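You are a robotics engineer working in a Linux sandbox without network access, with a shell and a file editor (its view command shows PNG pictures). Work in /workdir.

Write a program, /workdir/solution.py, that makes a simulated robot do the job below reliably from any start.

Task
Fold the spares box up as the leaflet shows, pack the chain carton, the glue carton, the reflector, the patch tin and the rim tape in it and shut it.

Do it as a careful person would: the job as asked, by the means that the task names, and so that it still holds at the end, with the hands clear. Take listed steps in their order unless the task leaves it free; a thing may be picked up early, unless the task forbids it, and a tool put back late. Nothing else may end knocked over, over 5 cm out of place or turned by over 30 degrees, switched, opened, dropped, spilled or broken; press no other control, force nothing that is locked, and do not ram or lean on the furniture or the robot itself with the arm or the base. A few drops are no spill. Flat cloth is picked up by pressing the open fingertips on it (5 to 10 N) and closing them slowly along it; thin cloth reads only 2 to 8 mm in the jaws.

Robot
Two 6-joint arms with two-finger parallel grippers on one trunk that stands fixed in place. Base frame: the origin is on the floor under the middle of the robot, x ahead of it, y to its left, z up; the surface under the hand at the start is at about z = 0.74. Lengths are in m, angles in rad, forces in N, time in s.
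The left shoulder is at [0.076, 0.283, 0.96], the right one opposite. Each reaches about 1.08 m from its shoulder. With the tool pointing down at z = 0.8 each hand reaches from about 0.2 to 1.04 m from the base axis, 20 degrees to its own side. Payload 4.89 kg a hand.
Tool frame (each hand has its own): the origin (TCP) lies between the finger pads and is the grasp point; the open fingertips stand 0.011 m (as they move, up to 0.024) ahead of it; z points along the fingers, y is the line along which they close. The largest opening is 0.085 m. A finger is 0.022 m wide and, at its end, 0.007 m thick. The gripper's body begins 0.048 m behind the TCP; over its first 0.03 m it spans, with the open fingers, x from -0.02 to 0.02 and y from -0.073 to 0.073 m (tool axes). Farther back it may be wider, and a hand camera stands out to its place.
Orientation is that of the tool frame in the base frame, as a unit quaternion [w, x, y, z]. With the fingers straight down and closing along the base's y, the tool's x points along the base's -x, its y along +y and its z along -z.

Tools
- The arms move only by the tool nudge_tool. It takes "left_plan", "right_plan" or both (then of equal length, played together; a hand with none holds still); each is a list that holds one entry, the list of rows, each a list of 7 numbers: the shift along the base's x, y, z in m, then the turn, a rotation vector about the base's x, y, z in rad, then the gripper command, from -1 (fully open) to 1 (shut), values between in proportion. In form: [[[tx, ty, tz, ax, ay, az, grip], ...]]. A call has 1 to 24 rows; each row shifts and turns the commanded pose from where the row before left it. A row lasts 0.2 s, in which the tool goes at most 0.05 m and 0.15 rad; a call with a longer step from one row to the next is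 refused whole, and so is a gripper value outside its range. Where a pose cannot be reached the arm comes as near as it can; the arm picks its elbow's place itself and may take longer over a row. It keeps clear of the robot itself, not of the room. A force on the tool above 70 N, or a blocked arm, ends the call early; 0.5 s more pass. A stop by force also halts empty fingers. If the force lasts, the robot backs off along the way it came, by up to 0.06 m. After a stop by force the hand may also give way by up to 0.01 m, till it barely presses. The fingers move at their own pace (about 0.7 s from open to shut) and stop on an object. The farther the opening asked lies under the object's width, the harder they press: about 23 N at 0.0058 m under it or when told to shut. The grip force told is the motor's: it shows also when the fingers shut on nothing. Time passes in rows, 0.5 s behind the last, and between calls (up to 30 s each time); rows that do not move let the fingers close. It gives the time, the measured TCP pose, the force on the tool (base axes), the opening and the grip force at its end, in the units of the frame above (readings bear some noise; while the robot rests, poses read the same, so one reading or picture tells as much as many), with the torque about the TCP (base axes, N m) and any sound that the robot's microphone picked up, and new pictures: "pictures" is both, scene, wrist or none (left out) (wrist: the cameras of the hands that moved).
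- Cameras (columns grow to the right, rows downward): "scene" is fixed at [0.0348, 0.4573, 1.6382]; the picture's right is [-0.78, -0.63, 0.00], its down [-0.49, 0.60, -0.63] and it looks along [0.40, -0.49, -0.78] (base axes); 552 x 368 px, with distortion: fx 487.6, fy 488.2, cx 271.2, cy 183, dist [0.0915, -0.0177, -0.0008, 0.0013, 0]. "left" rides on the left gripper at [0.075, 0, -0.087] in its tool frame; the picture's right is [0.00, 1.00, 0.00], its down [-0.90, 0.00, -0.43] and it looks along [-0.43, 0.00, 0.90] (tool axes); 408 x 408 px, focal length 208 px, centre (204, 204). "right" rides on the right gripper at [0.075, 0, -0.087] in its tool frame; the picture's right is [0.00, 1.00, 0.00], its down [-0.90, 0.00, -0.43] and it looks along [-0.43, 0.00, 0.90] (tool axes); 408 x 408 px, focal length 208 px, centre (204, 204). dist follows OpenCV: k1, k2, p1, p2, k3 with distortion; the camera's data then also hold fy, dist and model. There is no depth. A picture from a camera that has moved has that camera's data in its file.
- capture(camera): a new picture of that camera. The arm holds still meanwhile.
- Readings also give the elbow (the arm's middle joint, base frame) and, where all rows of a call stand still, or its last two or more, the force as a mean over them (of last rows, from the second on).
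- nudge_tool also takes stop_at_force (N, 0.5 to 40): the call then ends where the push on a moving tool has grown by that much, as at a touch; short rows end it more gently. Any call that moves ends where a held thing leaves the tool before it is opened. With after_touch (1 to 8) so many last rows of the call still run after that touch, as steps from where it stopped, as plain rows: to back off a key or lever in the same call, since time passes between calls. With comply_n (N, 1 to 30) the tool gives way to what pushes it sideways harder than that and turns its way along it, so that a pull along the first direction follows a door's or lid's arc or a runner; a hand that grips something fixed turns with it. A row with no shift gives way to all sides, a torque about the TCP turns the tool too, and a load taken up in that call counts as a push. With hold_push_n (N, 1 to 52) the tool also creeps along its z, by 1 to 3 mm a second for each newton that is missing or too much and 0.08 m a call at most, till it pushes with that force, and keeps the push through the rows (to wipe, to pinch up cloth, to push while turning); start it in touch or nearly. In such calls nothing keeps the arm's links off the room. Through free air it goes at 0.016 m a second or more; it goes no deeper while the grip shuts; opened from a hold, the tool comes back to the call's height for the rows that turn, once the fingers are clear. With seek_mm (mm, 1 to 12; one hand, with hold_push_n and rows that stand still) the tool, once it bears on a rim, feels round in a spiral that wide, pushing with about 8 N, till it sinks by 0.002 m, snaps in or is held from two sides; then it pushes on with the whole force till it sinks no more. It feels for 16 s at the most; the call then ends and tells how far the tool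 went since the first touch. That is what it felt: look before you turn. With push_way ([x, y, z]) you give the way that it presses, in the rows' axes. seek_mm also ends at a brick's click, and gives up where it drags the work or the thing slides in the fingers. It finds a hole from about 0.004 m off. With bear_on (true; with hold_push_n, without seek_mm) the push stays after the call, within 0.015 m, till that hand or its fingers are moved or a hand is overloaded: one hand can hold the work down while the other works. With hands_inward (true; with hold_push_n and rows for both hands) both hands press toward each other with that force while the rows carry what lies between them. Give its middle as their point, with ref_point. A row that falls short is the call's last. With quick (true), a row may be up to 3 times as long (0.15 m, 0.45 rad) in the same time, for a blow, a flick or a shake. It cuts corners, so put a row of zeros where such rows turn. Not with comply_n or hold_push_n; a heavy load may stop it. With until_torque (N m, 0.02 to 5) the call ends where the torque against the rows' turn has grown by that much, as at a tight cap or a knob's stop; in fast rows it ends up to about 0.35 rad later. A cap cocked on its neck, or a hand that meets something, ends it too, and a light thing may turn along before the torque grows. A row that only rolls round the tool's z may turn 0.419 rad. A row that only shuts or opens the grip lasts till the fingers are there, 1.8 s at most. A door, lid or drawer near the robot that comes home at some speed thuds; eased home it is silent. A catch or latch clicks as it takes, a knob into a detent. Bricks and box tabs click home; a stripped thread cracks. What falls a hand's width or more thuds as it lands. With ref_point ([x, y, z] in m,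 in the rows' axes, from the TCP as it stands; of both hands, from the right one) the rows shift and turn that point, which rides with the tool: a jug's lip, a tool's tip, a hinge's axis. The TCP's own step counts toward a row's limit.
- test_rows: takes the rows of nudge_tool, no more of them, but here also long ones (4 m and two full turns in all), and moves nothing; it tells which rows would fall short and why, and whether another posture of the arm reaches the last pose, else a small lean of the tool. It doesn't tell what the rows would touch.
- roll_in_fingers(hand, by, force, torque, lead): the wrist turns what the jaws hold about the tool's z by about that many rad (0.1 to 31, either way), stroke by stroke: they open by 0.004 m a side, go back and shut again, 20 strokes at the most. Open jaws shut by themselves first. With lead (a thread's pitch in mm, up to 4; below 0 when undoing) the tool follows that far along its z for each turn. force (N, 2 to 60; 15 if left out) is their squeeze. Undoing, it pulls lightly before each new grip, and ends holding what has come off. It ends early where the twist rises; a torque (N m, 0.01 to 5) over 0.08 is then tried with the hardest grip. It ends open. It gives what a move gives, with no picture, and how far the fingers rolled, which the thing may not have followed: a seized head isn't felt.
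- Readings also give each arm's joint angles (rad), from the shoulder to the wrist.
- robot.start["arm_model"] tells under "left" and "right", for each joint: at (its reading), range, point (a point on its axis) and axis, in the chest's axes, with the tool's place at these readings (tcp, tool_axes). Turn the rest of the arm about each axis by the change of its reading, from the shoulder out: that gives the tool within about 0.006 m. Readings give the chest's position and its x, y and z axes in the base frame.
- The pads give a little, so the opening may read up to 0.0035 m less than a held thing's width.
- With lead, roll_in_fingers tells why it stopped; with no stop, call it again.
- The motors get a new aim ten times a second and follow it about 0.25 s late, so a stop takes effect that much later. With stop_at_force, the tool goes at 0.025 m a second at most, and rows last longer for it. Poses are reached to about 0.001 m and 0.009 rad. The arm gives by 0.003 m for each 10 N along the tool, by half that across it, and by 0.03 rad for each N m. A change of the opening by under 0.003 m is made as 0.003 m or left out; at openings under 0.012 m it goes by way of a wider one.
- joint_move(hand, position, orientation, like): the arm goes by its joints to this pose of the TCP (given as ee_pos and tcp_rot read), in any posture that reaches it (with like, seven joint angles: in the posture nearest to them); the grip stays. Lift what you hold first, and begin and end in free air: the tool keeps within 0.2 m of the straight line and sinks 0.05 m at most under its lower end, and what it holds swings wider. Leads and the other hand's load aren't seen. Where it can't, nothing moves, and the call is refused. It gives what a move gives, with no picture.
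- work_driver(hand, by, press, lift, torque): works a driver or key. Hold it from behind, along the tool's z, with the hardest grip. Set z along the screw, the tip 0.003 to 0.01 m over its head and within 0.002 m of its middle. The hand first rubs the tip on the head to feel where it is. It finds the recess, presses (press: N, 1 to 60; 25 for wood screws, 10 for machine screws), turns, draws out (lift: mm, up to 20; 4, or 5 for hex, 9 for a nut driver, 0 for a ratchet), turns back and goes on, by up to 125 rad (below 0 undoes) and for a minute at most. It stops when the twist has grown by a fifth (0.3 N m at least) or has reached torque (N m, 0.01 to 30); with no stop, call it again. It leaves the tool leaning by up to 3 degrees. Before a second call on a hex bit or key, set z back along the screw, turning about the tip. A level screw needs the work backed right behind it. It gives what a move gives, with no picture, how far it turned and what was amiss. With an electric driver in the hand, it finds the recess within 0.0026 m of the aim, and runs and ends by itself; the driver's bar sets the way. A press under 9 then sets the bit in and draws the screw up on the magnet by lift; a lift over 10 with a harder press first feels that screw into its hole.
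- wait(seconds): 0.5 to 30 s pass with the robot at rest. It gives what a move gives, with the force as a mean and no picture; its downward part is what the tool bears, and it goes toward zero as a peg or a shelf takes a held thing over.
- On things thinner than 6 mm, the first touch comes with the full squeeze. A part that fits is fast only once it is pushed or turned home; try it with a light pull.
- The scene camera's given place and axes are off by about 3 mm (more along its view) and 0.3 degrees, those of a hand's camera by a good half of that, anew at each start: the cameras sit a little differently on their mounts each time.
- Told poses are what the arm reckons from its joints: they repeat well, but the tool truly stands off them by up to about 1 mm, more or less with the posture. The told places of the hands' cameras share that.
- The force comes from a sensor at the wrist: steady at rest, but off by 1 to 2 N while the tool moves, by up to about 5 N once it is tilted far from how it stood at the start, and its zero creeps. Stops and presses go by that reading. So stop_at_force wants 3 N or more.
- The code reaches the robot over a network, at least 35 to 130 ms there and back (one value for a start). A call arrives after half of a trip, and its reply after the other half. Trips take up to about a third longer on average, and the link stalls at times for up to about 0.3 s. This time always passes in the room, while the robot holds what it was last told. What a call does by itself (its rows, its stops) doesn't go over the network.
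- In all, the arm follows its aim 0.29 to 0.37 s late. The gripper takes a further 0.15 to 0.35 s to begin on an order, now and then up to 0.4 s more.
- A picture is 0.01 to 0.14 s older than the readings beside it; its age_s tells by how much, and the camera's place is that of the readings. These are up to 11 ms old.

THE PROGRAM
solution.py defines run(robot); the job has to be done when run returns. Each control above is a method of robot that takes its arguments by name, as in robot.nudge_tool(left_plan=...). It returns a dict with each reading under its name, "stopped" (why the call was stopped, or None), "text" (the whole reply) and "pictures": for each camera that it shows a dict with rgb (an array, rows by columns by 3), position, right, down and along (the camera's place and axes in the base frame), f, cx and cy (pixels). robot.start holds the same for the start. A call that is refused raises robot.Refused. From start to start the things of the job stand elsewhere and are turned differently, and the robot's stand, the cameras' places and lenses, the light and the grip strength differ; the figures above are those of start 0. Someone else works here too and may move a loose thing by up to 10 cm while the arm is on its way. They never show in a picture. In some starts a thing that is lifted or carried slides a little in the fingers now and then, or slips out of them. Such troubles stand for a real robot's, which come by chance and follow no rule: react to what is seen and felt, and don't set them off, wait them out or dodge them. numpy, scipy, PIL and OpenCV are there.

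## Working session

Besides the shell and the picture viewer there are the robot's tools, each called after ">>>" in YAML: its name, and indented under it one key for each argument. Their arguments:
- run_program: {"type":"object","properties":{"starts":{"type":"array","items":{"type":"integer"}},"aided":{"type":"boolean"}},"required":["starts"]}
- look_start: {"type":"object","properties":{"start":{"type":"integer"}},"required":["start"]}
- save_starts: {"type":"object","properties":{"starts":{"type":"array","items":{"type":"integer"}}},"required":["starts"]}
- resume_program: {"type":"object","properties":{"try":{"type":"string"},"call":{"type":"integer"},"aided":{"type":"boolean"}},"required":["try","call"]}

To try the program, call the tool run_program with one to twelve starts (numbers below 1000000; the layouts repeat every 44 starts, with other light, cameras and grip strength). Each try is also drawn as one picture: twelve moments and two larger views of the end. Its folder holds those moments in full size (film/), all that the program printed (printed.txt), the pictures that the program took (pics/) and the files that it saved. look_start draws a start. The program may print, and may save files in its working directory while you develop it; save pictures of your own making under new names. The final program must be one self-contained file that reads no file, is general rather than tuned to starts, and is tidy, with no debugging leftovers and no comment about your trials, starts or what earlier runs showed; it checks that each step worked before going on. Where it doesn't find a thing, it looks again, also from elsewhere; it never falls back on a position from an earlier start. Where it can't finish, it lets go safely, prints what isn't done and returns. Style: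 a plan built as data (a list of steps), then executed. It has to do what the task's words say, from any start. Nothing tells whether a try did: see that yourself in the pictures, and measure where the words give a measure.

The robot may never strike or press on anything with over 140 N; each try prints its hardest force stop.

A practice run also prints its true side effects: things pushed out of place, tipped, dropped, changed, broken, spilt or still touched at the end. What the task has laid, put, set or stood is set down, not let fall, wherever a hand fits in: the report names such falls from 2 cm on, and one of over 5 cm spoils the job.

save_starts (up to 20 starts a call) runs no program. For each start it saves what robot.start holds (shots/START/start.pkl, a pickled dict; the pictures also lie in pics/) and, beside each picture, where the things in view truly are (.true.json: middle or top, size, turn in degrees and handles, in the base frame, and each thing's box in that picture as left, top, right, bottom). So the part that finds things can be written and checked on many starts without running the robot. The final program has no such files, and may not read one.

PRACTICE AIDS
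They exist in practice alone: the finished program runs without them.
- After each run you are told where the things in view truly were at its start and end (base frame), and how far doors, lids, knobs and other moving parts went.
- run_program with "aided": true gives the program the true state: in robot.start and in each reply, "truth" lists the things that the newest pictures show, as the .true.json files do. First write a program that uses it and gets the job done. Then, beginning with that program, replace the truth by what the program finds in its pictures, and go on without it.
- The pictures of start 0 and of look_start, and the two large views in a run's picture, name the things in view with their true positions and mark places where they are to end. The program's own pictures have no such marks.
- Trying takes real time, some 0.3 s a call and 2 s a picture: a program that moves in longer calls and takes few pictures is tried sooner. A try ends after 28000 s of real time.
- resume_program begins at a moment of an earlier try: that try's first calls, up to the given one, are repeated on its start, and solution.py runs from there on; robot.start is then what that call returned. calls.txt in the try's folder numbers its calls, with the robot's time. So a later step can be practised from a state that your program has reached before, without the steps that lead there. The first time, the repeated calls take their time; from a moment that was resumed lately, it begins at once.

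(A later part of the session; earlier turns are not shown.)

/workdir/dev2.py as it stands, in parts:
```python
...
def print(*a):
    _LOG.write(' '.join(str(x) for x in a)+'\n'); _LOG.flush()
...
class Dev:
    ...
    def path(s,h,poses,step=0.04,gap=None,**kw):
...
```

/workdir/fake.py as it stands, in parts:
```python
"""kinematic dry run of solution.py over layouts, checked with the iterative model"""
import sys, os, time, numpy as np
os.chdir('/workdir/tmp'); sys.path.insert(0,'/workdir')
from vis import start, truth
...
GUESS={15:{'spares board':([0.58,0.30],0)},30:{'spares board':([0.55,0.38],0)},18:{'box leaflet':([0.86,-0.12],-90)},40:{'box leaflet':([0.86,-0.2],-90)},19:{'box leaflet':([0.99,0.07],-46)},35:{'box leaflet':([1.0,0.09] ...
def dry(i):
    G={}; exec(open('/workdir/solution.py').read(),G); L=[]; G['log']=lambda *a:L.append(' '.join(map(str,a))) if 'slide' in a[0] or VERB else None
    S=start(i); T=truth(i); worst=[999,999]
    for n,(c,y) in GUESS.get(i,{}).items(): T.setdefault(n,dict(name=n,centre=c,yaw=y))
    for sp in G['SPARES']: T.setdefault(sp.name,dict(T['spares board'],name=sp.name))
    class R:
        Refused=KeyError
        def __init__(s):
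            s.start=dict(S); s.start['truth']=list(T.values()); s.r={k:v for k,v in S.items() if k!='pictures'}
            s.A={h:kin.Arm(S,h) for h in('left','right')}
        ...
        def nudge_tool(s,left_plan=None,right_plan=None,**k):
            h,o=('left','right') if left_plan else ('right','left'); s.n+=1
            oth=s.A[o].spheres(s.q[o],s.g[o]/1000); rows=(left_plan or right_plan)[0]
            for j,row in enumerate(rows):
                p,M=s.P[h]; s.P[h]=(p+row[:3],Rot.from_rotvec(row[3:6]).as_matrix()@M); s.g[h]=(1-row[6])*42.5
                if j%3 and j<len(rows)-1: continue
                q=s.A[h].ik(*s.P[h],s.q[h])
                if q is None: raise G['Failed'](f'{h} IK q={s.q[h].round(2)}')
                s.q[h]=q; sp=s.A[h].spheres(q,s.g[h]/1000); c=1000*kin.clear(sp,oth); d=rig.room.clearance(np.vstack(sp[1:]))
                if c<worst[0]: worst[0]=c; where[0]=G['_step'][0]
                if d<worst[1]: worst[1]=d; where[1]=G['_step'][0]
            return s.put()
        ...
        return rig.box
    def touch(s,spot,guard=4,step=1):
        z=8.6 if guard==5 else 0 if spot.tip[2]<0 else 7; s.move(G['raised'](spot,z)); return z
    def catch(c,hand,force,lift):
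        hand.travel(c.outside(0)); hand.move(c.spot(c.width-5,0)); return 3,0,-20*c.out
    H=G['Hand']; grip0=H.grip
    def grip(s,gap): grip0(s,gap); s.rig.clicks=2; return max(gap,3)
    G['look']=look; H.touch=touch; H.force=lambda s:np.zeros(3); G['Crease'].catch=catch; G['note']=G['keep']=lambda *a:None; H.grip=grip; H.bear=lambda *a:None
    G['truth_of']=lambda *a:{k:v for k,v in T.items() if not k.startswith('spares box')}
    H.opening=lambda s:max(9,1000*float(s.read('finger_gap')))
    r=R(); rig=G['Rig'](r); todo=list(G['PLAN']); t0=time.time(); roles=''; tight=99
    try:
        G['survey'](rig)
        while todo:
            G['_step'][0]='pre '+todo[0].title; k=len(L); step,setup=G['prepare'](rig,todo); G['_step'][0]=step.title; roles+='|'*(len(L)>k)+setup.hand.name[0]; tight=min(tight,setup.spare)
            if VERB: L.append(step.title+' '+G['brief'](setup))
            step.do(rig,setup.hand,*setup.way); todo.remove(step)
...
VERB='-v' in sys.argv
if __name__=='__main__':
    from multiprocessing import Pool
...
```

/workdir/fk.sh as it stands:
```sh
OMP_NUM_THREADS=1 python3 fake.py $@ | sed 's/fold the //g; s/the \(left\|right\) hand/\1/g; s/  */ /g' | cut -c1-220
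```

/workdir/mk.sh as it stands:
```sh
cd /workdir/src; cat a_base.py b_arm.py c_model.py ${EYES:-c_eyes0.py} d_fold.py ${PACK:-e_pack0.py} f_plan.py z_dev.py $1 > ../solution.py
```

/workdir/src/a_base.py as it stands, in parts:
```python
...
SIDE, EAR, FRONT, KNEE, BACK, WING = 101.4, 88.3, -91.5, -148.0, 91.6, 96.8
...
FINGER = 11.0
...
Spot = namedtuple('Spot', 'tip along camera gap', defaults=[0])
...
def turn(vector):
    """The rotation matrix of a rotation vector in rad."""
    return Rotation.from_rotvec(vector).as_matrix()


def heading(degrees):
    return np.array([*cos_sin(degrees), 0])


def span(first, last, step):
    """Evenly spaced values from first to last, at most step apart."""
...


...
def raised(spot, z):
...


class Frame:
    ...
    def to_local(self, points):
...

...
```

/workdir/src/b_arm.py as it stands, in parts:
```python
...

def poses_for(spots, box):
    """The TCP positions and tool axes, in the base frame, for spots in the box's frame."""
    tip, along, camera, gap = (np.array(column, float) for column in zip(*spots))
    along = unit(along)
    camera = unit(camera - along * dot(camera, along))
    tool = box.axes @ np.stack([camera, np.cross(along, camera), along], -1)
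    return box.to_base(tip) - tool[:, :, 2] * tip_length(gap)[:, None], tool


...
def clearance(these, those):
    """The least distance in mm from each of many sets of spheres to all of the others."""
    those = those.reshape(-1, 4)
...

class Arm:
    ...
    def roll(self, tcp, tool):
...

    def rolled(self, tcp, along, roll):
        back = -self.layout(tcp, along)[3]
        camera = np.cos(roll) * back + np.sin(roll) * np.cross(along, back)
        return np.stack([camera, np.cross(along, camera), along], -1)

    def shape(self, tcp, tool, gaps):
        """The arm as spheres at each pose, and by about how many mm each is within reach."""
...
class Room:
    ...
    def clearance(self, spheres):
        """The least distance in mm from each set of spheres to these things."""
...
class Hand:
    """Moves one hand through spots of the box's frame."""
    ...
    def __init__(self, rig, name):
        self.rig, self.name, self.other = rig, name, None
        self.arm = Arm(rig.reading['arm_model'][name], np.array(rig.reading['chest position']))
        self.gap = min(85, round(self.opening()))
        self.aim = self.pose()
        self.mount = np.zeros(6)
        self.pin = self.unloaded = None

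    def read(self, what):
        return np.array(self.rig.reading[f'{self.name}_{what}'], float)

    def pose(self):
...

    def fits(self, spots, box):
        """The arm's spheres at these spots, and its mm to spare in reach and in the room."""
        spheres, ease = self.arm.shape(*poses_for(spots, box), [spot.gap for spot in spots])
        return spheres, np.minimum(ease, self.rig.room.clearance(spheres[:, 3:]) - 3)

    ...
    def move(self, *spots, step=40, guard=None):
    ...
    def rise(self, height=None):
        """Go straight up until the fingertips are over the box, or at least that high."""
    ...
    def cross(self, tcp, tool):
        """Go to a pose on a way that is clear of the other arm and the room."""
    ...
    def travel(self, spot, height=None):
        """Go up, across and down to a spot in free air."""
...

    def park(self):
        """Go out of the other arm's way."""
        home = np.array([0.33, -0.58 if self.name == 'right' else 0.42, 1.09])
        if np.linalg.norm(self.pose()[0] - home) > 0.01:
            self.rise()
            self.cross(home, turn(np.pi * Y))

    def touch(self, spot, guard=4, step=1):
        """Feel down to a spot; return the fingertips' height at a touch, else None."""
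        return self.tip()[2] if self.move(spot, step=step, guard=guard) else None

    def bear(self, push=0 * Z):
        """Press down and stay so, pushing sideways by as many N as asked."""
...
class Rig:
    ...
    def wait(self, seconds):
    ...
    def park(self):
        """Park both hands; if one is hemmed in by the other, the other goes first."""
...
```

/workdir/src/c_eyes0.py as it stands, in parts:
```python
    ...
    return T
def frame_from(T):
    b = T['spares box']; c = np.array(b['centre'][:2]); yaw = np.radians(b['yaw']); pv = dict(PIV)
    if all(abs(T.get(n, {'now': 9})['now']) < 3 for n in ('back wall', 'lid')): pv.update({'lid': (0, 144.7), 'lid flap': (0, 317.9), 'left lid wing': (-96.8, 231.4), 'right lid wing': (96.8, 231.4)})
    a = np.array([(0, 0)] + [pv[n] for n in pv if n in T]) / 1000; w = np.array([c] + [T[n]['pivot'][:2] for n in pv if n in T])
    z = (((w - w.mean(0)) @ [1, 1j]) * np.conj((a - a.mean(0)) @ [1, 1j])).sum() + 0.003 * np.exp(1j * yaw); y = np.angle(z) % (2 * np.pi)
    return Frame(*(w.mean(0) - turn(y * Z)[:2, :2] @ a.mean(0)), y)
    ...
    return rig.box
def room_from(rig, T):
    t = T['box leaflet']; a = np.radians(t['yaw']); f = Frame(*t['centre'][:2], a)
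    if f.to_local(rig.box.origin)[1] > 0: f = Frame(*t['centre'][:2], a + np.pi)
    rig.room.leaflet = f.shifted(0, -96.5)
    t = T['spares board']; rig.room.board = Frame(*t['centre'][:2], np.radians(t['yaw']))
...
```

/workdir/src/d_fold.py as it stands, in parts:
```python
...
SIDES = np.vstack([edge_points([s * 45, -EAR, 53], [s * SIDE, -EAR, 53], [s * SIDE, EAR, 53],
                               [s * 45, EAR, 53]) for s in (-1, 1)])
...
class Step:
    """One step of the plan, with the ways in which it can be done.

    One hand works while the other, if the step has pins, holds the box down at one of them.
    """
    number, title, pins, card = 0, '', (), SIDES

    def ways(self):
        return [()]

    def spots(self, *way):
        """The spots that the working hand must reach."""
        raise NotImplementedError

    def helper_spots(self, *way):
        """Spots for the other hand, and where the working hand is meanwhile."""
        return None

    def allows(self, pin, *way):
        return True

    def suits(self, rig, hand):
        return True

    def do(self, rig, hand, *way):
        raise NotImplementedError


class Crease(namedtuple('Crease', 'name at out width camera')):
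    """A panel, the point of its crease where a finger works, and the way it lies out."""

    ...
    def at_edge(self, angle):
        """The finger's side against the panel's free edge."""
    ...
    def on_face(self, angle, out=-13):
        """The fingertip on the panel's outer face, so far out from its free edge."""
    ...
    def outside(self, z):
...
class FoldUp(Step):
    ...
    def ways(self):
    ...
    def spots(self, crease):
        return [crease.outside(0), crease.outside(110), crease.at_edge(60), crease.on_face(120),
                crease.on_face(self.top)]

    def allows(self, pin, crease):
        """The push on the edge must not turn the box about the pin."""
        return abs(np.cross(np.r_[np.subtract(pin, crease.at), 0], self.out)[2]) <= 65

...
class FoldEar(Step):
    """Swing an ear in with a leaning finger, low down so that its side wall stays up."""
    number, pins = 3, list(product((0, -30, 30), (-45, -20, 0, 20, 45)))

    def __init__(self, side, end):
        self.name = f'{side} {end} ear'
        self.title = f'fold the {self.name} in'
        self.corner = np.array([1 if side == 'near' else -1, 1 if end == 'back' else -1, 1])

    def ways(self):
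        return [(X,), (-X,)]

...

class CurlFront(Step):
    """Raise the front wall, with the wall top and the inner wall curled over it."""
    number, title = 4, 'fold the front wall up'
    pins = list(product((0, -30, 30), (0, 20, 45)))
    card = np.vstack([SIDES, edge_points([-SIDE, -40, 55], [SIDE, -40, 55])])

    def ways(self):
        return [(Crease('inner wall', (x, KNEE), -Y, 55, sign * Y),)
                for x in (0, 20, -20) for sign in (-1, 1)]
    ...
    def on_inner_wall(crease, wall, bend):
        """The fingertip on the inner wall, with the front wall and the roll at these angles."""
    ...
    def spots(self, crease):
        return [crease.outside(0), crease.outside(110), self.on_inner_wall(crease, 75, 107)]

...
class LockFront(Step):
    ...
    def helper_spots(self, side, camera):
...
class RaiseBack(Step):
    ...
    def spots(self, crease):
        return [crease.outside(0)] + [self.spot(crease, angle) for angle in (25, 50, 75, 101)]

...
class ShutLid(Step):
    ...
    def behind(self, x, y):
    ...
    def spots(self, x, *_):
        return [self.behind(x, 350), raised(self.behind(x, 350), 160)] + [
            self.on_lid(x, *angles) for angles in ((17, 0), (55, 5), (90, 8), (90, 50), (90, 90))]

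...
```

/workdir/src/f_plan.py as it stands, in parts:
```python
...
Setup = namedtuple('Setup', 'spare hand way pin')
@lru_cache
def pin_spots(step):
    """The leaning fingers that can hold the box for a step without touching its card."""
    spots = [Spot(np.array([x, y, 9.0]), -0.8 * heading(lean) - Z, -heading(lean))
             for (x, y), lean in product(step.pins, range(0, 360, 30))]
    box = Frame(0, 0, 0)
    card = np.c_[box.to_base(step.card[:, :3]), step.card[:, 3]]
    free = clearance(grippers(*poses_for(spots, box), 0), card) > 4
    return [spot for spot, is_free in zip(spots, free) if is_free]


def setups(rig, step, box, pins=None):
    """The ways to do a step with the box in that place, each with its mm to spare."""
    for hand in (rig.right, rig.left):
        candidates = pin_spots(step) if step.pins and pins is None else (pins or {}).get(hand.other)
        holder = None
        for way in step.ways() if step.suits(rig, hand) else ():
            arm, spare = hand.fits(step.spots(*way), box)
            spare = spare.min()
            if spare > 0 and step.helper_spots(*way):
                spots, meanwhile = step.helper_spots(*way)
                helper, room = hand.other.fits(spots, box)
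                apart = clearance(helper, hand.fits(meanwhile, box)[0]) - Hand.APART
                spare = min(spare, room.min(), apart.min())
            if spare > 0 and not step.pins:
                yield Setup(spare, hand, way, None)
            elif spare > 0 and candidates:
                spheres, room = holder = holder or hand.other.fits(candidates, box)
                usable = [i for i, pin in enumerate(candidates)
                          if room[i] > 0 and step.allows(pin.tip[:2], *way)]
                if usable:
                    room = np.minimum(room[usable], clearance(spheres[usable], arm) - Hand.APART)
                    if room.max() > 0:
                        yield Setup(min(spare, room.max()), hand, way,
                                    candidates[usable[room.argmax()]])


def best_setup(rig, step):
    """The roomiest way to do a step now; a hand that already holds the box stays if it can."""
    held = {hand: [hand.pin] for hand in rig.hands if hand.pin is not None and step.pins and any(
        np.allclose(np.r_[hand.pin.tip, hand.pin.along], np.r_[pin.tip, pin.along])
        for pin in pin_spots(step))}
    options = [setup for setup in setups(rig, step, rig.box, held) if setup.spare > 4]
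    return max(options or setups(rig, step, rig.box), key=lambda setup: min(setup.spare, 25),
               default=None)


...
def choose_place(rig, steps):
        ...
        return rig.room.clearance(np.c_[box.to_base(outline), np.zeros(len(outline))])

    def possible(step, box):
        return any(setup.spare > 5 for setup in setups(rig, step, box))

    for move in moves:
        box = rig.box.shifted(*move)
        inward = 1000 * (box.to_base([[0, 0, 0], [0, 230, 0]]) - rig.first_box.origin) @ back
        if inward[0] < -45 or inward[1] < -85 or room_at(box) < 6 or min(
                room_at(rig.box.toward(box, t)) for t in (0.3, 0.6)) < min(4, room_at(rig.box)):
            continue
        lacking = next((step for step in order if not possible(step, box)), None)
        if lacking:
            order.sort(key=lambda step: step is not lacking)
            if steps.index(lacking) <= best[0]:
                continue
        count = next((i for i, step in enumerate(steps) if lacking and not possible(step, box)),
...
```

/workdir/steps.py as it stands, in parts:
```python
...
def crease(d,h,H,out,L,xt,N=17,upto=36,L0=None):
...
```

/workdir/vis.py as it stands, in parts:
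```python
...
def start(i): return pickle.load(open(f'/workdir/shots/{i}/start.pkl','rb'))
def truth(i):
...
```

```bash
cd /workdir; sh mk.sh; time timeout 570 sh fk.sh
```

```text
0 l|lrlr|lllrlllllr|lrr n364 11s sp5 arm 26 room -23@pack the patch tin l [ 30 -100] 8;l [-0 75] -8;l [-15 -75] -16
1 l|rrll|r|llrrrrrrrr|rr n366 10s sp6 arm 3@pre shut the lid room -23@pack the patch tin l [-15 -50] 0;l [-90 0] -16;l [ 0 25] 0;l [ 0 25] -16
2 rrrl|lrllrlllllrrrr n325 3s sp9 arm 22 room -23@pack the patch tin l [0 0] 32
3 rrrl|lrllrlllllrrrr n326 3s sp9 arm 22 room -23@pack the patch tin l [0 0] 32
4 l|lrll|rllrrrrrrrrrr n342 6s sp3 arm 14 room -23@pack the patch tin r [ -0 -25] -16;l [-60 0] 0
5 rlrll|rllrrrrrrrr|rr n336 4s sp8 arm -17@pack the rim tape room -23@pack the patch tin l [-45 -50] 0;l [0 0] -16
6 llrl|l n107 4s sp3 arm 14 room 6 l [0 0] 16;FAIL pre near back ear in: there is no room for the hands at the box
7 rlrll n88 4s sp5 arm 31 room 8 FAIL pre near back ear in: there is no room for the hands at the box
8 rrrlrlllrlllllrr|rr n318 2s sp3 arm 7@pre shut the lid room -23@pack the patch tin l [0 0] -8
9 rlrlrlllrllllllr|rr n336 3s sp6 arm 26 room -23@pack the patch tin l [0 0] 8
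10 lrrl|l n100 4s sp3 arm 14 room 11 l [15 25] 8;FAIL pre near back ear in: there is no room for the hands at the box
11 rrrl n71 3s sp3 arm 14 room 9 FAIL pre near back ear in: there is no room for the hands at the box
12 l|lrll|rllrlllllrr|rr n351 6s sp6 arm 6@pre shut the lid room -23@pack the patch tin l [45 0] 24;l [-15 -25] 0;l [0 0] -8
13 rlrll|rllrlllllrr|rr n335 3s sp6 arm 6@pre shut the lid room -23@pack the patch tin l [-30 25] 8;l [0 0] -16
14 r n28 1s sp19 arm 31 room 49 FAIL pre far side up: there is no room for the hands at the box
15 r|lrlrlllrlllllrr|lr n336 5s sp5 arm 26 room -22@pack the chain carton l [45 -0] 16;l [0 0] -24
16 lrrll|rlrrrrrrrrrrr n336 5s sp2 arm -17@wall top over and the inner wall down room -23@pack the patch tin l [-90 50] 8
17 llrlrlllrrrrrrrrrr n313 2s sp12 arm 26 room -23@pack the patch tin 
18 rrrlrl|llrlllllrrrr n333 3s sp3 arm 14 room -23@pack the patch tin l [ 0 25] 0
19 r|rr n80 3s sp6 arm 31 room 59 r [30 -0] 8;FAIL pre far back ear in: there is no room for the hands at the box
20 lrrll|rllrrrrrrrrrr n320 3s sp4 arm 22 room -23@pack the patch tin l [-75 0] 24
21 llrll|rllrrrrrrrr|rr n341 6s sp6 arm 7@pre shut the lid room -23@pack the patch tin l [-90 25] 0;l [0 0] -8
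22 l|rrll|rlrrlllllrrrr n342 9s sp3 arm -18@wall top over and the inner wall down room -23@pack the patch tin l [ 15 100] 8;l [ -60 -125] 8
23 rrrl|lrllrlllllrrrr n323 3s sp3 arm 14 room -23@pack the patch tin l [0 0] 24
24 lrrl|lrllrrrrrrrrrr n322 3s sp1 arm 14 room -23@pack the patch tin l [-15 0] 24
25 llrll|rllrlllllrr|rr n334 6s sp6 arm 7@pre shut the lid room -23@pack the patch tin l [ -30 -100] 24;l [0 0] -16
26 r|lrll|rllrlllllrr|lr n350 6s sp7 arm 24 room -23@pack the patch tin l [45 0] 16;l [-45 -50] -8;l [0 0] -24
27 lrrl|l|rlrrrrrrr|rrrr n362 5s sp3 arm 14 room -23@pack the patch tin r [ 0 25] 8;r [-75 125] 40;r [ -0 -75] -16
28 l|lrl|rlllrlllllrr|rr n356 7s sp6 arm 7@pre shut the lid room -23@pack the patch tin l [45 -0] 8;l [-75 25] -8;l [15 25] 0
29 rlrll n89 3s sp3 arm 14 room 9 FAIL pre near back ear in: there is no room for the hands at the box
30 rrrlrl|llrllllllrrr n316 3s sp3 arm 14 room -23@pack the patch tin l [ 0 25] 0
31 rrrlrlllrlllllrrrr n302 2s sp3 arm 14 room -23@pack the patch tin 
32 rlrll|rrr n152 5s sp1 arm -11@wall top over and the inner wall down room 3 l [-45 -75] -24;FAIL wall top over and the inner wall down: left finds no free way
33 lrrll|rllrrrrrrrr|rr n334 4s sp4 arm 1@pre shut the lid room -23@pack the patch tin l [-30 -0] 32;l [0 0] -16
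34 l|rrll n99 5s sp6 arm 17 room 9 l [-15 -0] -16;FAIL pre near back ear in: there is no room for the hands at the box
35 lllrl|r|llrrrrrr|rrrr n343 5s sp6 arm 14 room -23@pack the patch tin r [30 0] -16;r [-15 25] 0;r [-15 -75] -8
36 r|lrlrlllrrrrrrrr|rr n336 5s sp2 arm 6@pre shut the lid room -23@pack the patch tin l [30 75] 24;l [0 0] -8
37 r|lrll|rlrrrrrrr|rrrr n356 7s sp3 arm 14 room -23@pack the patch tin l [-45 -0] 0;r [-90 100] 40;r [0 0] -16
38 rrrl|rlllrrrrrrrrrr n320 6s sp3 arm -57@pack the rim tape room -23@pack the patch tin l [-90 50] 0
39 l|lrlrlllrlllllrr|rr n337 5s sp7 arm 6@pre shut the lid room -23@pack the patch tin l [45 -0] 16;l [15 50] -16
40 lrrrl|lllrrrrrrrrrr n302 2s sp2 arm 14 room -23@pack the patch tin l [0 0] 16
41 r|lrlr|lllrrrrrrrrrr n347 5s sp5 arm 5@near front ear in room -23@pack the patch tin r [30 75] 24;r [0 0] -24
42 r n28 2s sp19 arm 31 room 49 FAIL pre far side up: there is no room for the hands at the box
43 rrrll|rlr n146 2s sp3 arm -12@wall top over and the inner wall down room 18 l [-30 -25] 0;FAIL wall top over and the inner wall down: left finds no free way
real	1m39.427s
user	3m15.049s
sys	0m0.681s
```

```bash
cd /workdir
cat > diag.py <<'E'
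import sys; sys.argv=sys.argv[:1]+sys.argv[1:]
import numpy as np, os
os.chdir('/workdir/tmp'); sys.path.insert(0,'/workdir')
from vis import start, truth
from fake import GUESS
def load(i):
    G={}; exec(open('/workdir/solution.py').read(),G)
    S=start(i); T=truth(i)
    for n,(c,y) in GUESS.get(i,{}).items(): T.setdefault(n,dict(name=n,centre=c,yaw=y))
    class R: start=S
    rig=G['Rig'](R); A={k.replace('spares box ',''):v for k,v in T.items()}
    rig.box=rig.first_box=G['frame_from'](A); G['room_from'](rig,A)
    return G,rig
if __name__=='__main__':
  for i in map(int,sys.argv[2:]):
    G,rig=load(i); step=G['PLAN'][int(sys.argv[1])]
    print(i,rig.box.place[:2].round(3),np.degrees(rig.box.place[2]).round(0),'leaflet',rig.room.leaflet.to_local(rig.box.origin).round(0),np.degrees(rig.room.leaflet.place[2]).round(0),'board',rig.box.to_local(rig.room.board.origin).round(0),step.title)
    for hand in rig.hands:
        for way in step.ways():
            spots=step.spots(*way); sph,ease=hand.arm.shape(*G['poses_for'](spots,rig.box),[s.gap for s in spots]); room=rig.room.clearance(sph[:,3:])-3
            pins=G['pin_spots'](step); ps,pr=hand.other.fits(pins,rig.box)
            cl=G['clearance'](ps,sph)-12
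            print('  ',hand.name[0],'ease',ease.min().round(0),ease.argmin(),'room',room.min().round(0),room.argmin(),'pin',np.minimum(pr,cl).max().round(0))
E
python3 diag.py 4 6 7 11 29 34; python3 diag.py 1 14 42
```

```text
6 [ 0.383 -0.193] 170.0 leaflet [ -75. -201.    0.] -81.0 board [  27. -387.    0.] fold the near back ear in
   l ease 92.0 4 room 10.0 3 pin -50.0
   l ease 92.0 4 room 25.0 1 pin -53.0
   r ease -112.0 3 room -63.0 3 pin 19.0
   r ease -112.0 3 room -63.0 3 pin 19.0
7 [ 0.358 -0.118] 188.0 leaflet [ -71. -242.    0.] -83.0 board [ -93. -393.    0.] fold the near back ear in
   l ease 130.0 3 room 12.0 2 pin -68.0
   l ease 130.0 3 room 25.0 0 pin -68.0
   r ease -98.0 2 room 12.0 2 pin 19.0
   r ease -98.0 2 room 25.0 0 pin 19.0
11 [ 0.36  -0.083] 197.0 leaflet [ -43. -216.    0.] -88.0 board [-216. -324.    0.] fold the near back ear in
   l ease 139.0 3 room 19.0 1 pin -70.0
   l ease 139.0 3 room 36.0 0 pin -70.0
   r ease -56.0 2 room 19.0 1 pin 19.0
   r ease -56.0 2 room 36.0 0 pin 19.0
29 [ 0.402 -0.195] 166.0 leaflet [ -21. -215.    0.] -90.0 board [  31. -398.    0.] fold the near back ear in
   l ease 93.0 5 room 12.0 2 pin -39.0
   l ease 83.0 6 room 30.0 1 pin -42.0
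   r ease -114.0 2 room 12.0 2 pin 19.0
   r ease -114.0 2 room 30.0 1 pin 19.0
34 [ 0.347 -0.215] 197.0 leaflet [   8. -235.    0.] -85.0 board [-219. -367.    0.] fold the near back ear in
   l ease 12.0 3 room 16.0 2 pin -65.0
   l ease 12.0 3 room 25.0 0 pin -65.0
   r ease -125.0 1 room -63.0 1 pin 19.0
   r ease -125.0 1 room -63.0 1 pin 19.0
14 [ 0.453 -0.174] 184.0 leaflet [ -41. -169.    0.] -83.0 board [   8. -333.    0.] fold the far side up
   l ease 82.0 0 room -63.0 0 pin 4.0
   l ease 93.0 1 room -25.0 0 pin -23.0
   l ease 66.0 1 room -61.0 0 pin 18.0
   l ease 66.0 1 room -24.0 0 pin 12.0
   l ease 77.0 0 room -64.0 0 pin 19.0
   l ease 119.0 1 room -27.0 0 pin 3.0
   r ease -4.0 0 room -63.0 0 pin 4.0
   r ease 279.0 1 room -25.0 0 pin -23.0
   r ease -12.0 0 room -61.0 0 pin 19.0
   r ease 277.0 4 room -24.0 0 pin 12.0
   r ease 5.0 0 room -64.0 0 pin 18.0
   r ease 267.0 1 room -27.0 0 pin 11.0
42 [ 0.446 -0.181] 191.0 leaflet [-137. -176.    0.] -81.0 board [ -92. -336.    0.] fold the far side up
   l ease 100.0 0 room -57.0 0 pin 4.0
   l ease 110.0 1 room -20.0 0 pin -23.0
   l ease 81.0 1 room -59.0 0 pin 11.0
   l ease 81.0 1 room -21.0 0 pin 2.0
   l ease 95.0 0 room -56.0 0 pin 19.0
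   l ease 139.0 1 room -18.0 0 pin 3.0
   r ease -18.0 0 room -57.0 0 pin 4.0
   r ease 283.0 1 room -20.0 0 pin -23.0
   r ease -21.0 0 room -59.0 0 pin 19.0
   r ease 274.0 4 room -21.0 0 pin 12.0
   r ease -10.0 0 room -56.0 0 pin 12.0
   r ease 273.0 1 room -18.0 0 pin -2.0
```

```bash
cd /workdir; python3 - <<'E'
import re
p='src/d_fold.py'; s=open(p).read()
s=s.replace("""    number, pins = 3, list(product((0, -30, 30), (-45, -20, 0, 20, 45)))
""","""    number, pins = 3, list(product((0, -30, 30), (-45, -20, 0, 20, 45, -180, 200, 260)))
""")
open(p,'w').write(s)
p='src/f_plan.py'; s=open(p).read()
s=s.replace("inward[0] < -45 or inward[1] < -85","inward[0] < -65 or inward[1] < -95")
open(p,'w').write(s)
E
sh mk.sh; time timeout 570 sh fk.sh | sed 's/room -2[23]@pack the [a-z]* [a-z]*//'
```

```text
0 l|lrll|lllrlllllr|lrr n383 17s sp7 arm 19  l [ 30 -75] 0;l [-15 50] 0;l [-15 -75] -16
1 l|rrll|lllrrrrrrrr|rr n350 15s sp7 arm 3@near back ear in  l [-15 -50] 0;l [-75 25] -16;l [ 0 25] -8
2 rrrll|rllrlllllrr|rr n355 3s sp4 arm -71@pre far front ear in  l [-0 25] 8;l [0 0] 16
3 rrrll|rllrlllllrr|rr n340 3s sp7 arm -51@pre far front ear in  l [-0 25] 16;l [0 0] 8
4 l|lrll|rllrrrrrrrrrr n343 10s sp3 arm 14  r [ -0 -25] -16;l [-60 0] 0
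5 rlrll|lllrrrrrrrr|rr n337 4s sp7 arm -18@near back ear in  l [-30 0] 0;l [0 0] -16
6 llrl|l n105 7s sp3 arm 14 room 6 l [0 0] 16;FAIL pre near back ear in: there is no room for the hands at the box
7 rlrll|lllrrrrrrr|rrr n350 9s sp5 arm -39@pack the chain carton  l [-75 0] 0;l [ 0 75] 0
8 rrrlrlllrlllllrr|rr n325 3s sp3 arm 7@pre shut the lid  l [0 0] -8
9 rlrr n89 1s sp15 arm -59@pre near back ear in room 20 FAIL pre near back ear in: left finds no free way
10 lrrl|l n101 8s sp3 arm 14 room 10 l [30 -0] 0;FAIL pre near back ear in: there is no room for the hands at the box
11 rrrl|llllrlllllr|lrr n346 12s sp1 arm 14  l [-60 25] -16;l [ 0 -50] -16
12 l|lrlllllrlllllrr|rr n345 7s sp9 arm -25@near back ear in  l [45 25] 32;l [0 0] -8
13 rlrll|lllrlllllrr|rr n335 4s sp6 arm -20@near back ear in  l [-15 25] 8;l [0 0] -16
14 r|lrll|lllrrrrrrrr|rr n353 7s sp6 arm 5@near back ear in  l [60 -0] 16;l [-75 25] -16;l [0 0] -8
15 r|lrlllllrllllllr|rr n358 6s sp5 arm 19  l [60 -0] 0;l [-15 -25] 0
16 lrrll|lllrrrrrrrr|rr n330 5s sp3 arm 7@near back ear in  l [-30 -25] 8;l [0 0] 8
17 llrlrlllrrrrrrrrrr n323 3s sp12 arm 24  
18 rrrrrl|llrlllllrrrr n337 3s sp3 arm 14  l [ 0 25] 0
19 r|rrrl|llrrrrrrr|rrrr n367 6s sp8 arm 10  r [ 75 -50] 8;r [0 0] 8;r [ -30 -100] -16
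20 lrrll|lllrrrrrrrr|rr n326 3s sp4 arm 16  l [-15 -75] 0;l [-15 -25] 0
21 llrll|lllrrrrrrrr|rr n338 6s sp6 arm 2@pre shut the lid  l [-45 0] 8;l [0 0] -16
22 l|rrll|lllrlllllrr|rr n339 14s sp4 arm 14  l [ 15 100] 8;l [ -45 -100] 0;l [ -0 -50] 0
23 rrrll|rllrlllllrrrr n324 3s sp2 arm -35@pre far front ear in  l [0 0] 16
24 lrrl|lrllrrrrrrrrrr n325 4s sp1 arm 14  l [-15 0] 24
25 llrll|lllrlllllrr|rr n349 8s sp4 arm 11  l [-60 -75] 0;l [0 0] 16
26 r|lrlllllrlllllrr|lr n334 8s sp5 arm 4@near back ear in  l [ 60 -50] 16;l [0 0] -16
27 lrrl|l|rlrrrrrrr|rrrr n364 6s sp3 arm 14  r [ 0 25] 8;r [-75 125] 40;r [ -0 -75] -16
28 l|lrll|lllrlllllr|lrr n379 15s sp2 arm 12  l [45 -0] 8;l [-15 0] 0;l [-30 -50] -16
29 rlrll n88 6s sp3 arm 14 room 9 FAIL pre near back ear in: there is no room for the hands at the box
30 rrrlrl|llrllllllrrr n312 3s sp3 arm 14  l [ 0 25] 0
31 rrrlrlllrlllllrrrr n311 3s sp3 arm 14  
32 rlrll|lllrlllllr|lrr n355 9s sp1 arm 14  l [-15 -75] 0;l [ 0 -50] -16
33 lrrll|rllrrrrrrrr|rr n335 5s sp4 arm 1@pre shut the lid  l [-30 -0] 32;l [0 0] -16
34 l|rrll n99 9s sp6 arm 17 room 9 l [-15 -0] -16;FAIL pre near back ear in: there is no room for the hands at the box
35 lllrl|r|llrrrrrr|rrrr n341 5s sp8 arm 20  r [30 0] -16;r [ 0 25] 0;r [-15 -75] -8
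36 r|rrlllllrrrrrrrr|rr n340 4s sp4 arm 16  l [45 25] 0;l [-15 -25] 0
37 r|lrll|rlrrrrrrr|rrrr n354 11s sp3 arm 14  l [-45 -0] 0;r [-90 100] 40;r [0 0] -16
38 rrrl|llllrrrrrrrrrr n317 7s sp3 arm -57@pack the rim tape  l [-60 0] 0
39 l|lrlllllrlllllrr|rr n336 5s sp9 arm 23  l [60 -0] 0;l [0 0] 8
40 lrrrl|lllrrrrrrrrrr n314 3s sp2 arm 14  l [0 0] 16
41 r|lrlr|lllrrrrrrrrrr n345 8s sp5 arm 5@near front ear in  r [30 75] 24;r [0 0] -24
42 r|lrll|lllrrrrrrrr|rr n375 7s sp7 arm -20@near front ear in  l [60 25] 8;l [-90 0] -16;l [15 0] -8
43 rrrll|llr n144 2s sp3 arm -12@wall top over and the inner wall down room 18 l [-15 -0] 0;FAIL wall top over and the inner wall down: left finds no free way
real	2m23.675s
user	4m41.539s
sys	0m0.683s
```

```bash
cd /workdir; python3 - <<'E'
p='src/d_fold.py'; s=open(p).read()
a=s.index("    def ways(self):\n        return [(X,), (-X,)]"); b=s.index("class CurlFront")
s=s[:a]+'''    def ways(self):
        return [(1,), (-1,)]

    def spot(self, angle, camera, z=9.5):
        normal, along = self.corner * heading(angle), self.corner * heading(angle + 90)
        tip = self.corner * [SIDE, EAR, z] + 46 * along + (FINGER + 2) * normal
        facing = self.corner * heading(np.clip(angle, 10, 160))
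        return Spot(tip, -Z - np.interp(angle, [-30, 10], [0, 0.2]) * normal, camera * facing)

    def spots(self, camera):
        return [self.spot(angle, camera) for angle in (-65, -20, 10, 40, 70, 100, 135, 165, 78)]

    def do(self, rig, hand, camera):
        hand.other.bear()
        hand.travel(self.spot(-65, camera))
        hand.move(*(self.spot(angle, camera) for angle in span(-55, 165, 6)), step=8)
        rig.wait(1.5)
        hand.move(*(self.spot(angle, camera) for angle in span(165, 80, 7)),
                  self.spot(78, camera, 30), self.spot(78, camera, 70), step=10)
        rig.folds[self.name] = 90


'''+s[b:]
s=s.replace('''        """The spots that the working hand must reach."""''','''        """The spots that the working hand must reach, in their order."""''')
s=s.replace("return [crease.outside(0), crease.outside(110), crease.at_edge(60), crease.on_face(120),\n                crease.on_face(self.top)]",
 "return [crease.outside(0), crease.at_edge(60), crease.on_face(120),\n                crease.on_face(self.top), crease.on_face(70, 25)]")
s=s.replace("return [crease.outside(0), crease.outside(110), self.on_inner_wall(crease, 75, 107)]","return [crease.outside(0), self.on_inner_wall(crease, 75, 107),\n                self.on_inner_wall(crease, 22, 40)]")
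s=s.replace("for angle in (25, 50, 75, 101)]","for angle in (50, 75, 101, 20)]")
s=s.replace("return [self.behind(x, 350), raised(self.behind(x, 350), 160)] + [","return [self.behind(x, 350)] + [")
open(p,'w').write(s)

p='src/b_arm.py'; s=open(p).read()
a=s.index('    def park(self):\n        """Park both hands')
s=s[:a]+'''    def park(self):
        """Park both hands, the one that holds the box last unless it hems the other in."""
        first, last = sorted(self.hands, key=lambda hand: hand.pin is not None)
        try:
            first.park()
        except Failed:
            last.park()
            first.park()
        last.park()

'''
s=s.replace('''    def fits(self, spots, box):
        """The arm's spheres at these spots, and its mm to spare in reach and in the room."""
        spheres, ease = self.arm.shape(*poses_for(spots, box), [spot.gap for spot in spots])
''','''    def fits(self, spots, box):
        """The arm's spheres at these spots, and its mm to spare in reach and in the room."""
        spheres, ease = self.arm.shape(*poses_for(spots, box), [spot.gap for spot in spots])
''')
open(p,'w').write(s)

p='src/f_plan.py'; s=open(p).read()
a=s.index("def setups("); b=s.index("def best_setup")
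s=s[:a]+'''def setups(rig, step, box, pins=None):
    """The ways to do a step with the box in that place, each with its mm to spare."""
    for hand in (rig.right, rig.left):
        candidates = pin_spots(step) if step.pins and pins is None else (pins or {}).get(hand.other)
        holder = None
        for way in step.ways() if step.suits(rig, hand) else ():
            spots = step.spots(*way)
            spots += [raised(spots[end], step.headroom) for end in (0, -1)]
            arm, spare = hand.fits(spots, box)
            spare, helping = spare.min(), step.helper_spots(*way)
            if spare < 0 or not hand.arm.rolls_freely(*poses_for(spots[:-2], box)):
                continue
            if helping:
                helper, room = hand.other.fits(helping[0], box)
                meanwhile = hand.fits(helping[1], box)[0]
                spare = min(spare, room.min(), clearance(helper, meanwhile).min() - Hand.APART)
            if spare > 0 and not step.pins:
                yield Setup(spare, hand, way, None)
            elif spare > 0 and candidates:
                holder = holder or [hand.other.fits([raised(pin, z) for pin in candidates], box)
                                    for z in (9, 100)]
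                (down, room), (up, room_up) = holder
                usable = [i for i, pin in enumerate(candidates)
                          if min(room[i], room_up[i]) > 0 and step.allows(pin.tip[:2], *way)]
                if not usable:
                    continue
                room = np.minimum(room[usable], clearance(down[usable], arm) - Hand.APART)
                if helping:
                    room = np.minimum(room, clearance(up[usable], meanwhile) - Hand.APART)
                if room.max() > 0:
                    yield Setup(min(spare, room.max()), hand, way, candidates[usable[room.argmax()]])


'''+s[b:]
open(p,'w').write(s)
p='src/b_arm.py'; s=open(p).read()
s=s.replace('''    def rolled(self, tcp, along, roll):''','''    def rolls_freely(self, tcp, tool):
        """Whether the wrist can go from each pose to the next without passing its stop."""
        return (np.abs(np.diff(self.roll(tcp, tool), axis=0)) < np.pi).all()

    def rolled(self, tcp, along, roll):''')
open(p,'w').write(s)
p='src/d_fold.py'; s=open(p).read()
s=s.replace("number, title, pins, card = 0, '', (), SIDES","number, title, pins, card = 0, '', (), SIDES\n\n    @property\n    def headroom(self):\n        \"\"\"The height at which fingertips pass over the box at this step.\"\"\"\n        return 110 if self.number < 7 else 160")
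open(p,'w').write(s)
E
sh mk.sh; time timeout 570 sh fk.sh | sed 's/room -2[23]@pack the [a-z]* [a-z]*//'
```

```text
0 l|llll|lllrllllllr|rr n362 11s sp5 arm 27  l [ 30 -75] 0;l [0 0] -16;l [-30 -25] 0
1 l|rrrrlllrrrrrrrr|rr n341 16s sp3 arm 1@pre shut the lid  l [-60 -50] -8;l [0 0] -16
2 rrrrrlllrlllllrr|rr n340 3s sp4 arm -43@pre near back ear in  l [-15 -25] 0
3 rrrrl|rllrlllllrr|rr n348 3s sp4 arm -59@pre front wall up  l [0 0] 8;l [-15 -25] 0
4 l|rrrrlllrrrrrrrrrr n319 3s sp3 arm 14  r [-15 -0] -8
5 rlrll|rllrrrrrrrr|rr n338 3s sp7 arm -17@pack the rim tape  l [0 0] 8;l [0 0] -16
6 lllrl|rllrrrrrrrrrr n352 7s sp3 arm 14  l [-90 125] 24
7 rllll|lllrrrrrrrr|rr n325 6s sp5 arm -39@pack the chain carton  l [-45 25] 8;l [0 0] -16
8 rrrlrlllrlllllrr|rr n328 3s sp3 arm 7@pre shut the lid  l [0 0] -8
9 rlrrrlllrllllllr|rr n332 3s sp7 arm 22  l [0 0] 8
10 lrrl|r n110 10s sp2 arm 14 room 11 l [0 0] 8;FAIL pre near back ear in: there is no room for the hands at the box
11 rrrlllllrlllllr|rrr n337 13s sp3 arm -37@pre near wing up  l [ 0 125] 0
12 l|lrlllllrlllllrrrr n324 7s sp8 arm 17  l [45 0] 24
13 rlrrllllrlllllrrrr n302 3s sp8 arm 14  
14 r|lrlr|lllrrrrrrrrrr n355 7s sp6 arm 6@pre near front ear in  l [ 45 125] 24;l [0 0] -16
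15 r|lllllllrlllllrr|rr n324 6s sp3 arm 15  l [60 -0] 0;l [-15 -25] 0
16 lrrrl|lllrrrrrrrr|rr n368 4s sp3 arm 14  l [-15 -0] 0;l [0 0] 16
17 llrlrlllrrrrrrrrrr n324 3s sp12 arm 24  
18 rrrrrl|llrlllllrrrr n337 3s sp3 arm -19@pre near back ear in  l [ 0 25] 0
19 r|rrlrlll|rrrrrrrrrr n343 6s sp6 arm 20  r [ 45 -25] 8;r [ -30 -100] -16
20 lrrrr|lllrrrrrrrr|rr n335 5s sp4 arm 16  l [-15 -50] 0;l [-15 -50] 0
21 lllll|lllrrrrrrrr|rr n328 4s sp3 arm 15  l [-30 0] 0;l [0 0] 8
22 l|lllllllrlllllrr|rr n338 9s sp4 arm 7@pre far wing up  l [45 0] 32;l [0 0] 8
23 rrrrllllrlllllrr|rr n329 4s sp3 arm -70@pre near back ear in  l [-15 -25] 8
24 lrrrllllrrrrrrrr|rr n317 3s sp2 arm 11  l [0 0] 8
25 llrrl|lllrlllllrr|rr n347 8s sp2 arm 16  l [-15 -75] 0;l [0 0] 24
26 r|lrlllllrlllllrr|rr n333 7s sp7 arm -1@pre shut the lid  l [45 0] 16;l [0 0] -16
27 lrrrl|rllrrrrrrrrrr n343 4s sp3 arm 14  l [-90 50] 24
28 l|lllllllrllllllr|rr n342 6s sp4 arm 16  l [45 -0] 8;l [-15 0] 8
29 rlrrl|lllrrrrrrr|rrr n350 7s sp3 arm 14  l [-45 -25] 16;l [ 0 50] 0
30 rrrrrl|llrllllllrrr n318 3s sp3 arm -50@pre near back ear in  l [ 0 25] 0
31 rrrrrlllrlllllrrrr n301 3s sp3 arm 14  
32 rllll|lllrlllllrr|rr n335 4s sp3 arm 14  l [-15 -25] 0;l [0 0] 16
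33 lrrrl|lllrrrrrrrr|rr n346 4s sp4 arm 16  l [-45 -25] 0;l [0 0] 8
34 l|rrrl|rllrrrrrrrrrr n360 12s sp6 arm 17  l [-15 -0] -16;l [-75 100] 16
35 lllrl|rll|rrrrrrrrrr n329 5s sp6 arm 20  r [30 25] 0;r [-30 -75] -24
36 r|rrrrlllrrrrrrrr|rr n354 5s sp4 arm -95@pre near back ear in  l [45 25] 0;l [-15 -25] 0
37 r|lrrl|rrrrrrrrrrrrr n350 12s sp3 arm 13  l [-45 -0] 0;l [-15 50] 40
38 rrrlr|lllrrrrrrrr|rr n336 4s sp2 arm -57@pack the rim tape  l [-30 -0] 0;l [0 0] 8
39 l|lllllllrlllllrr|rr n316 6s sp9 arm 23  l [60 -0] 0;l [0 0] 8
40 lrrrrlllrrrrrrrrrr n304 2s sp2 arm 14  
41 r|rrrrlllrrrrrr|rrrr n329 6s sp5 arm 20  r [ 30 125] 0;r [ 0 -50] 0
42 r|lrllrrrrrrrrrrr|rr n359 6s sp6 arm -0@pre shut the lid  l [60 25] 16;l [0 0] -24
43 rrrrrlllrlllllrr|rr n318 4s sp3 arm -63@pre near back ear in  l [ 0 -50] 0
real	2m9.023s
user	4m4.626s
sys	0m5.909s
```

```bash
cd /workdir; python3 - <<'E'
s=open('fake.py').read()
s=s.replace("if c<worst[0]: worst[0]=c; where[0]=G['_step'][0]","if c<worst[0]: worst[0]=c; where[0]=G['_step'][0]+' '+h[0]+' '+'>'.join(f.name for f in traceback.extract_stack() if f.filename=='<string>' and f.name not in('play','follow','_logged','call'))")
s=s.replace("import sys, os, time,","import traceback, sys, os, time,")
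open('fake.py','w').write(s)
E
sh fk.sh 36 2 3 11 23 43 1 8 26 42 7 38 | sed 's/room -2[23]@pack the [a-z]* [a-z]*//'; python3 diag.py 4 10
```

```text
36 r|rrrrlllrrrrrrrr|rr n354 4s sp4 arm -95@pre near back ear in r prepare>hold>park>park>cross  l [45 25] 0;l [-15 -25] 0
2 rrrrrlllrlllllrr|rr n340 3s sp4 arm -43@pre near back ear in l prepare>hold>park>park>rise  l [-15 -25] 0
3 rrrrl|rllrlllllrr|rr n348 3s sp4 arm -59@pre front wall up l prepare>hold>park>park>rise  l [0 0] 8;l [-15 -25] 0
11 rrrlllllrlllllr|rrr n337 13s sp3 arm -37@pre near wing up l prepare>hold>park>park>rise  l [ 0 125] 0
23 rrrrllllrlllllrr|rr n329 4s sp3 arm -70@pre near back ear in l prepare>hold>park>park>rise  l [-15 -25] 8
43 rrrrrlllrlllllrr|rr n318 4s sp3 arm -63@pre near back ear in r prepare>hold>park>park>cross  l [ 0 -50] 0
1 l|rrrrlllrrrrrrrr|rr n341 15s sp3 arm 1@pre shut the lid l prepare>park>rise  l [-60 -50] -8;l [0 0] -16
8 rrrlrlllrlllllrr|rr n328 3s sp3 arm 7@pre shut the lid l prepare>park>cross  l [0 0] -8
26 r|lrlllllrlllllrr|rr n333 6s sp7 arm -1@pre shut the lid l prepare>park>rise  l [45 0] 16;l [0 0] -16
42 r|lrllrrrrrrrrrrr|rr n359 5s sp6 arm -0@pre shut the lid l prepare>park>rise  l [60 25] 16;l [0 0] -24
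7 rllll|lllrrrrrrrr|rr n325 6s sp5 arm -39@pack the chain carton r do>travel>cross  l [-45 25] 8;l [0 0] -16
38 rrrlr|lllrrrrrrrr|rr n336 4s sp2 arm -57@pack the rim tape r do>travel>cross  l [-30 -0] 0;l [0 0] 8
10 [ 0.396 -0.201] 169.0 leaflet [ -86. -189.    0.] -86.0 board [ -63. -341.    0.] fold the near back ear in
   l ease -20.0 6 room 24.0 2 pin 3.0
   l ease 115.0 8 room 43.0 2 pin 3.0
   r ease -85.0 2 room 24.0 2 pin 65.0
   r ease -85.0 2 room 43.0 2 pin 62.0
```

```bash
cd /workdir; python3 - <<'E'
p='src/d_fold.py'; s=open(p).read()
s=s.replace('''    def allows(self, pin, *way):
        return True
''','''    def allows(self, hand, pin, *way):
        """Whether this hand may work while the other holds there; the arms must not cross."""
        return (pin[1] > FRONT) if hand.name == 'left' else (pin[1] < BACK)
''')
s=s.replace("def allows(self, pin, crease):","def allows(self, hand, pin, crease):")
open(p,'w').write(s)
p='src/b_arm.py'; s=open(p).read()
s=s.replace('''        self.pin = self.unloaded = None
''','''        self.pin = self.unloaded = None
        self.home = np.array([0.33, -0.58 if name == 'right' else 0.42, 1.09]), turn(np.pi * Y)
        self.parked = self.arm.shape(self.home[0][None], self.home[1][None], 85)[0]
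''')
s=s.replace('''        home = np.array([0.33, -0.58 if self.name == 'right' else 0.42, 1.09])
        if np.linalg.norm(self.pose()[0] - home) > 0.01:
            self.rise()
            self.cross(home, turn(np.pi * Y))
''','''        if np.linalg.norm(self.pose()[0] - self.home[0]) > 0.01:
            self.rise()
            self.cross(*self.home)
''')
s=s.replace('''        """The arm's spheres at these spots, and its mm to spare in reach and in the room."""
        spheres, ease = self.arm.shape(*poses_for(spots, box), [spot.gap for spot in spots])
        return spheres, np.minimum(ease, self.rig.room.clearance(spheres[:, 3:]) - 3)
''','''        """The arm's spheres at these spots, and its mm to spare while the other is parked."""
        spheres, ease = self.arm.shape(*poses_for(spots, box), [spot.gap for spot in spots])
        return spheres, np.min([ease, self.rig.room.clearance(spheres[:, 3:]) - 3,
                                clearance(spheres, self.other.parked) - self.APART], 0)
''')
open(p,'w').write(s)
p='src/f_plan.py'; s=open(p).read()
s=s.replace("for z in (9, 100)]","for z in (9, step.headroom)]").replace("step.allows(pin.tip[:2], *way)","step.allows(hand, pin.tip[:2], *way)")
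s=s.replace("return any(setup.spare > 5 for","return any(setup.spare > 4 for")
open(p,'w').write(s)
E
sh mk.sh; time timeout 570 sh fk.sh | sed 's/room -2[23]@pack the [a-z]* [a-z]*//'
```

```text
0 l|llll|lllrllllllr|rr n362 9s sp5 arm 27  l [ 30 -75] 0;l [0 0] -16;l [-30 -25] 0
1 l|rrrrlllrrrrrrrr|rr n345 4s sp4 arm -0@pre shut the lid l prepare>park>rise  l [-45 25] -8;r [0 0] -8
2 rrrrrlllrlllllrr|rr n328 3s sp4 arm 16  l [-15 -25] 0
3 rrrrl|rllrlllllrr|rr n347 3s sp4 arm 16  l [0 0] 8;l [-15 -25] 0
4 l|rrrrlllrrrrrrrrrr n319 3s sp3 arm 14  r [-15 -0] -8
5 rlrll|rllrrrrrrrr|rr n336 4s sp7 arm -17@pack the rim tape r do>travel>cross  l [0 0] 8;l [0 0] -16
6 lllrl|rllrrrrrrrrrr n346 4s sp3 arm 14  r [-75 100] 24
7 rllll|lllrrrrrrr|rrr n338 6s sp4 arm -39@pack the chain carton r do>travel>cross  l [-60 0] 0;r [-15 75] 0
8 rrrlrlllrlllllrr|rr n326 3s sp3 arm -0@pre shut the lid l prepare>park>rise  r [0 0] -8
9 rlrrrlllrllllllr|rr n332 3s sp7 arm 22  l [0 0] 8
10 lrrl|r n110 3s sp2 arm 14 room 11 r [0 0] 8;FAIL pre near back ear in: there is no room for the hands at the box
11 rrrll|lllrlllllrr|rr n337 3s sp3 arm 14  l [-45 25] -16;l [0 0] 16
12 l|lrlrlllrlllllrrrr n334 7s sp8 arm 24  l [45 0] 24
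13 rlrrllllrlllllrrrr n302 2s sp7 arm 24  
14 r|lrlr|rrlrrrrrrrrrr n353 6s sp6 arm 18  r [ 45 125] 24;r [0 0] -16
15 r|lllllllrlllllrr|rr n324 5s sp3 arm 15  l [60 -0] 0;l [-15 -25] 0
16 lrrrl|lllrrrrrrrr|rr n362 3s sp3 arm 14  l [-15 -25] 0;l [0 0] 16
17 rlrlrlllrrrrrrrrrr n325 3s sp12 arm 24  
18 rrrrrl|llrlllllrrrr n325 3s sp3 arm 14  l [ 0 25] 0
19 r|rrlrlll|rrrrrrrrrr n343 7s sp6 arm 20  r [ 45 -25] 8;r [ -30 -100] -16
20 lrrrr|lllrrrrrrrr|rr n335 3s sp4 arm 16  l [-15 -50] 0;l [-15 -50] 0
21 lllll|lllrrrrrrrr|rr n325 4s sp8 arm 2@pre shut the lid l prepare>park>rise  l [-45 0] 8;l [0 0] -16
22 l|rlrl|lllrlllllrr|rr n356 7s sp4 arm 16  r [ 0 100] 8;r [-30 -75] 0;l [0 0] 24
23 rrrrrlllrlllllrr|rr n328 3s sp3 arm 14  l [0 0] 16
24 lrrrllllrrrrrrrr|rr n317 3s sp1 arm 11  l [0 0] 8
25 llrrl|lllrlllllrr|rr n345 4s sp2 arm 16  r [-30 -75] 0;l [0 0] 24
26 r|lrlrlllrlllllrr|rr n343 7s sp7 arm -1@pre shut the lid l prepare>park>rise  r [45 0] 16;r [0 0] -16
27 lrrrl|rllrrrrrrrrrr n341 4s sp3 arm 14  r [-90 50] 24
28 l|rrrllllrllllllr|rr n348 6s sp4 arm 24  l [45 -0] -8;l [ -0 -75] 0
29 rlrrl|lllrrrrrrr|rrr n349 4s sp3 arm 14  r [-45 -25] 16;r [ 0 50] 0
30 rrrrrl|llrllllllrrr n306 3s sp3 arm 14  l [ 0 25] 0
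31 rrrrrlllrlllllrrrr n301 3s sp3 arm 14  
32 rllll|lllrlllllrr|rr n335 3s sp2 arm 14  l [-15 -50] 0;l [0 0] 16
33 lrrrl|rllrrrrrrrr|rr n351 4s sp4 arm 1@pre shut the lid l prepare>park>rise  r [0 0] 32;r [0 0] -16
34 l|rrrl|rllrrrrrrrrrr n360 6s sp6 arm 17  l [-15 -0] -16;r [-75 100] 16
35 lllrl|rll|rrrrrrrrrr n329 6s sp6 arm 20  r [30 25] 0;r [-30 -75] -24
36 r|rrrrlllrrrrrrrr|rr n341 4s sp4 arm 16  l [45 25] 0;l [-15 -25] 0
37 r|lrrl|rllrrrrrrrrrr n350 6s sp3 arm 14  l [-45 -25] 0;r [-60 25] 24
38 rrrlr|lllrrrrrrrr|rr n336 3s sp2 arm -57@pack the rim tape r do>travel>cross  l [-45 -0] 0;l [0 0] 8
39 l|lllllllrlllllrrrr n301 5s sp3 arm 15  l [45 -0] 8
40 lrrrrlllrrrrrrrrrr n304 2s sp2 arm 14  
41 r|lrlrrllrrrrrrrrrr n358 6s sp4 arm 8  r [45 25] 16
42 r|lrlr|rllrrrrrrrrrr n350 6s sp9 arm 21  r [ 60 125] 16;r [0 0] -24
43 rrrrrlllrlllllrr|rr n307 3s sp3 arm 14  l [ 0 -50] 0
real	1m36.472s
user	3m9.384s
sys	0m1.073s
```

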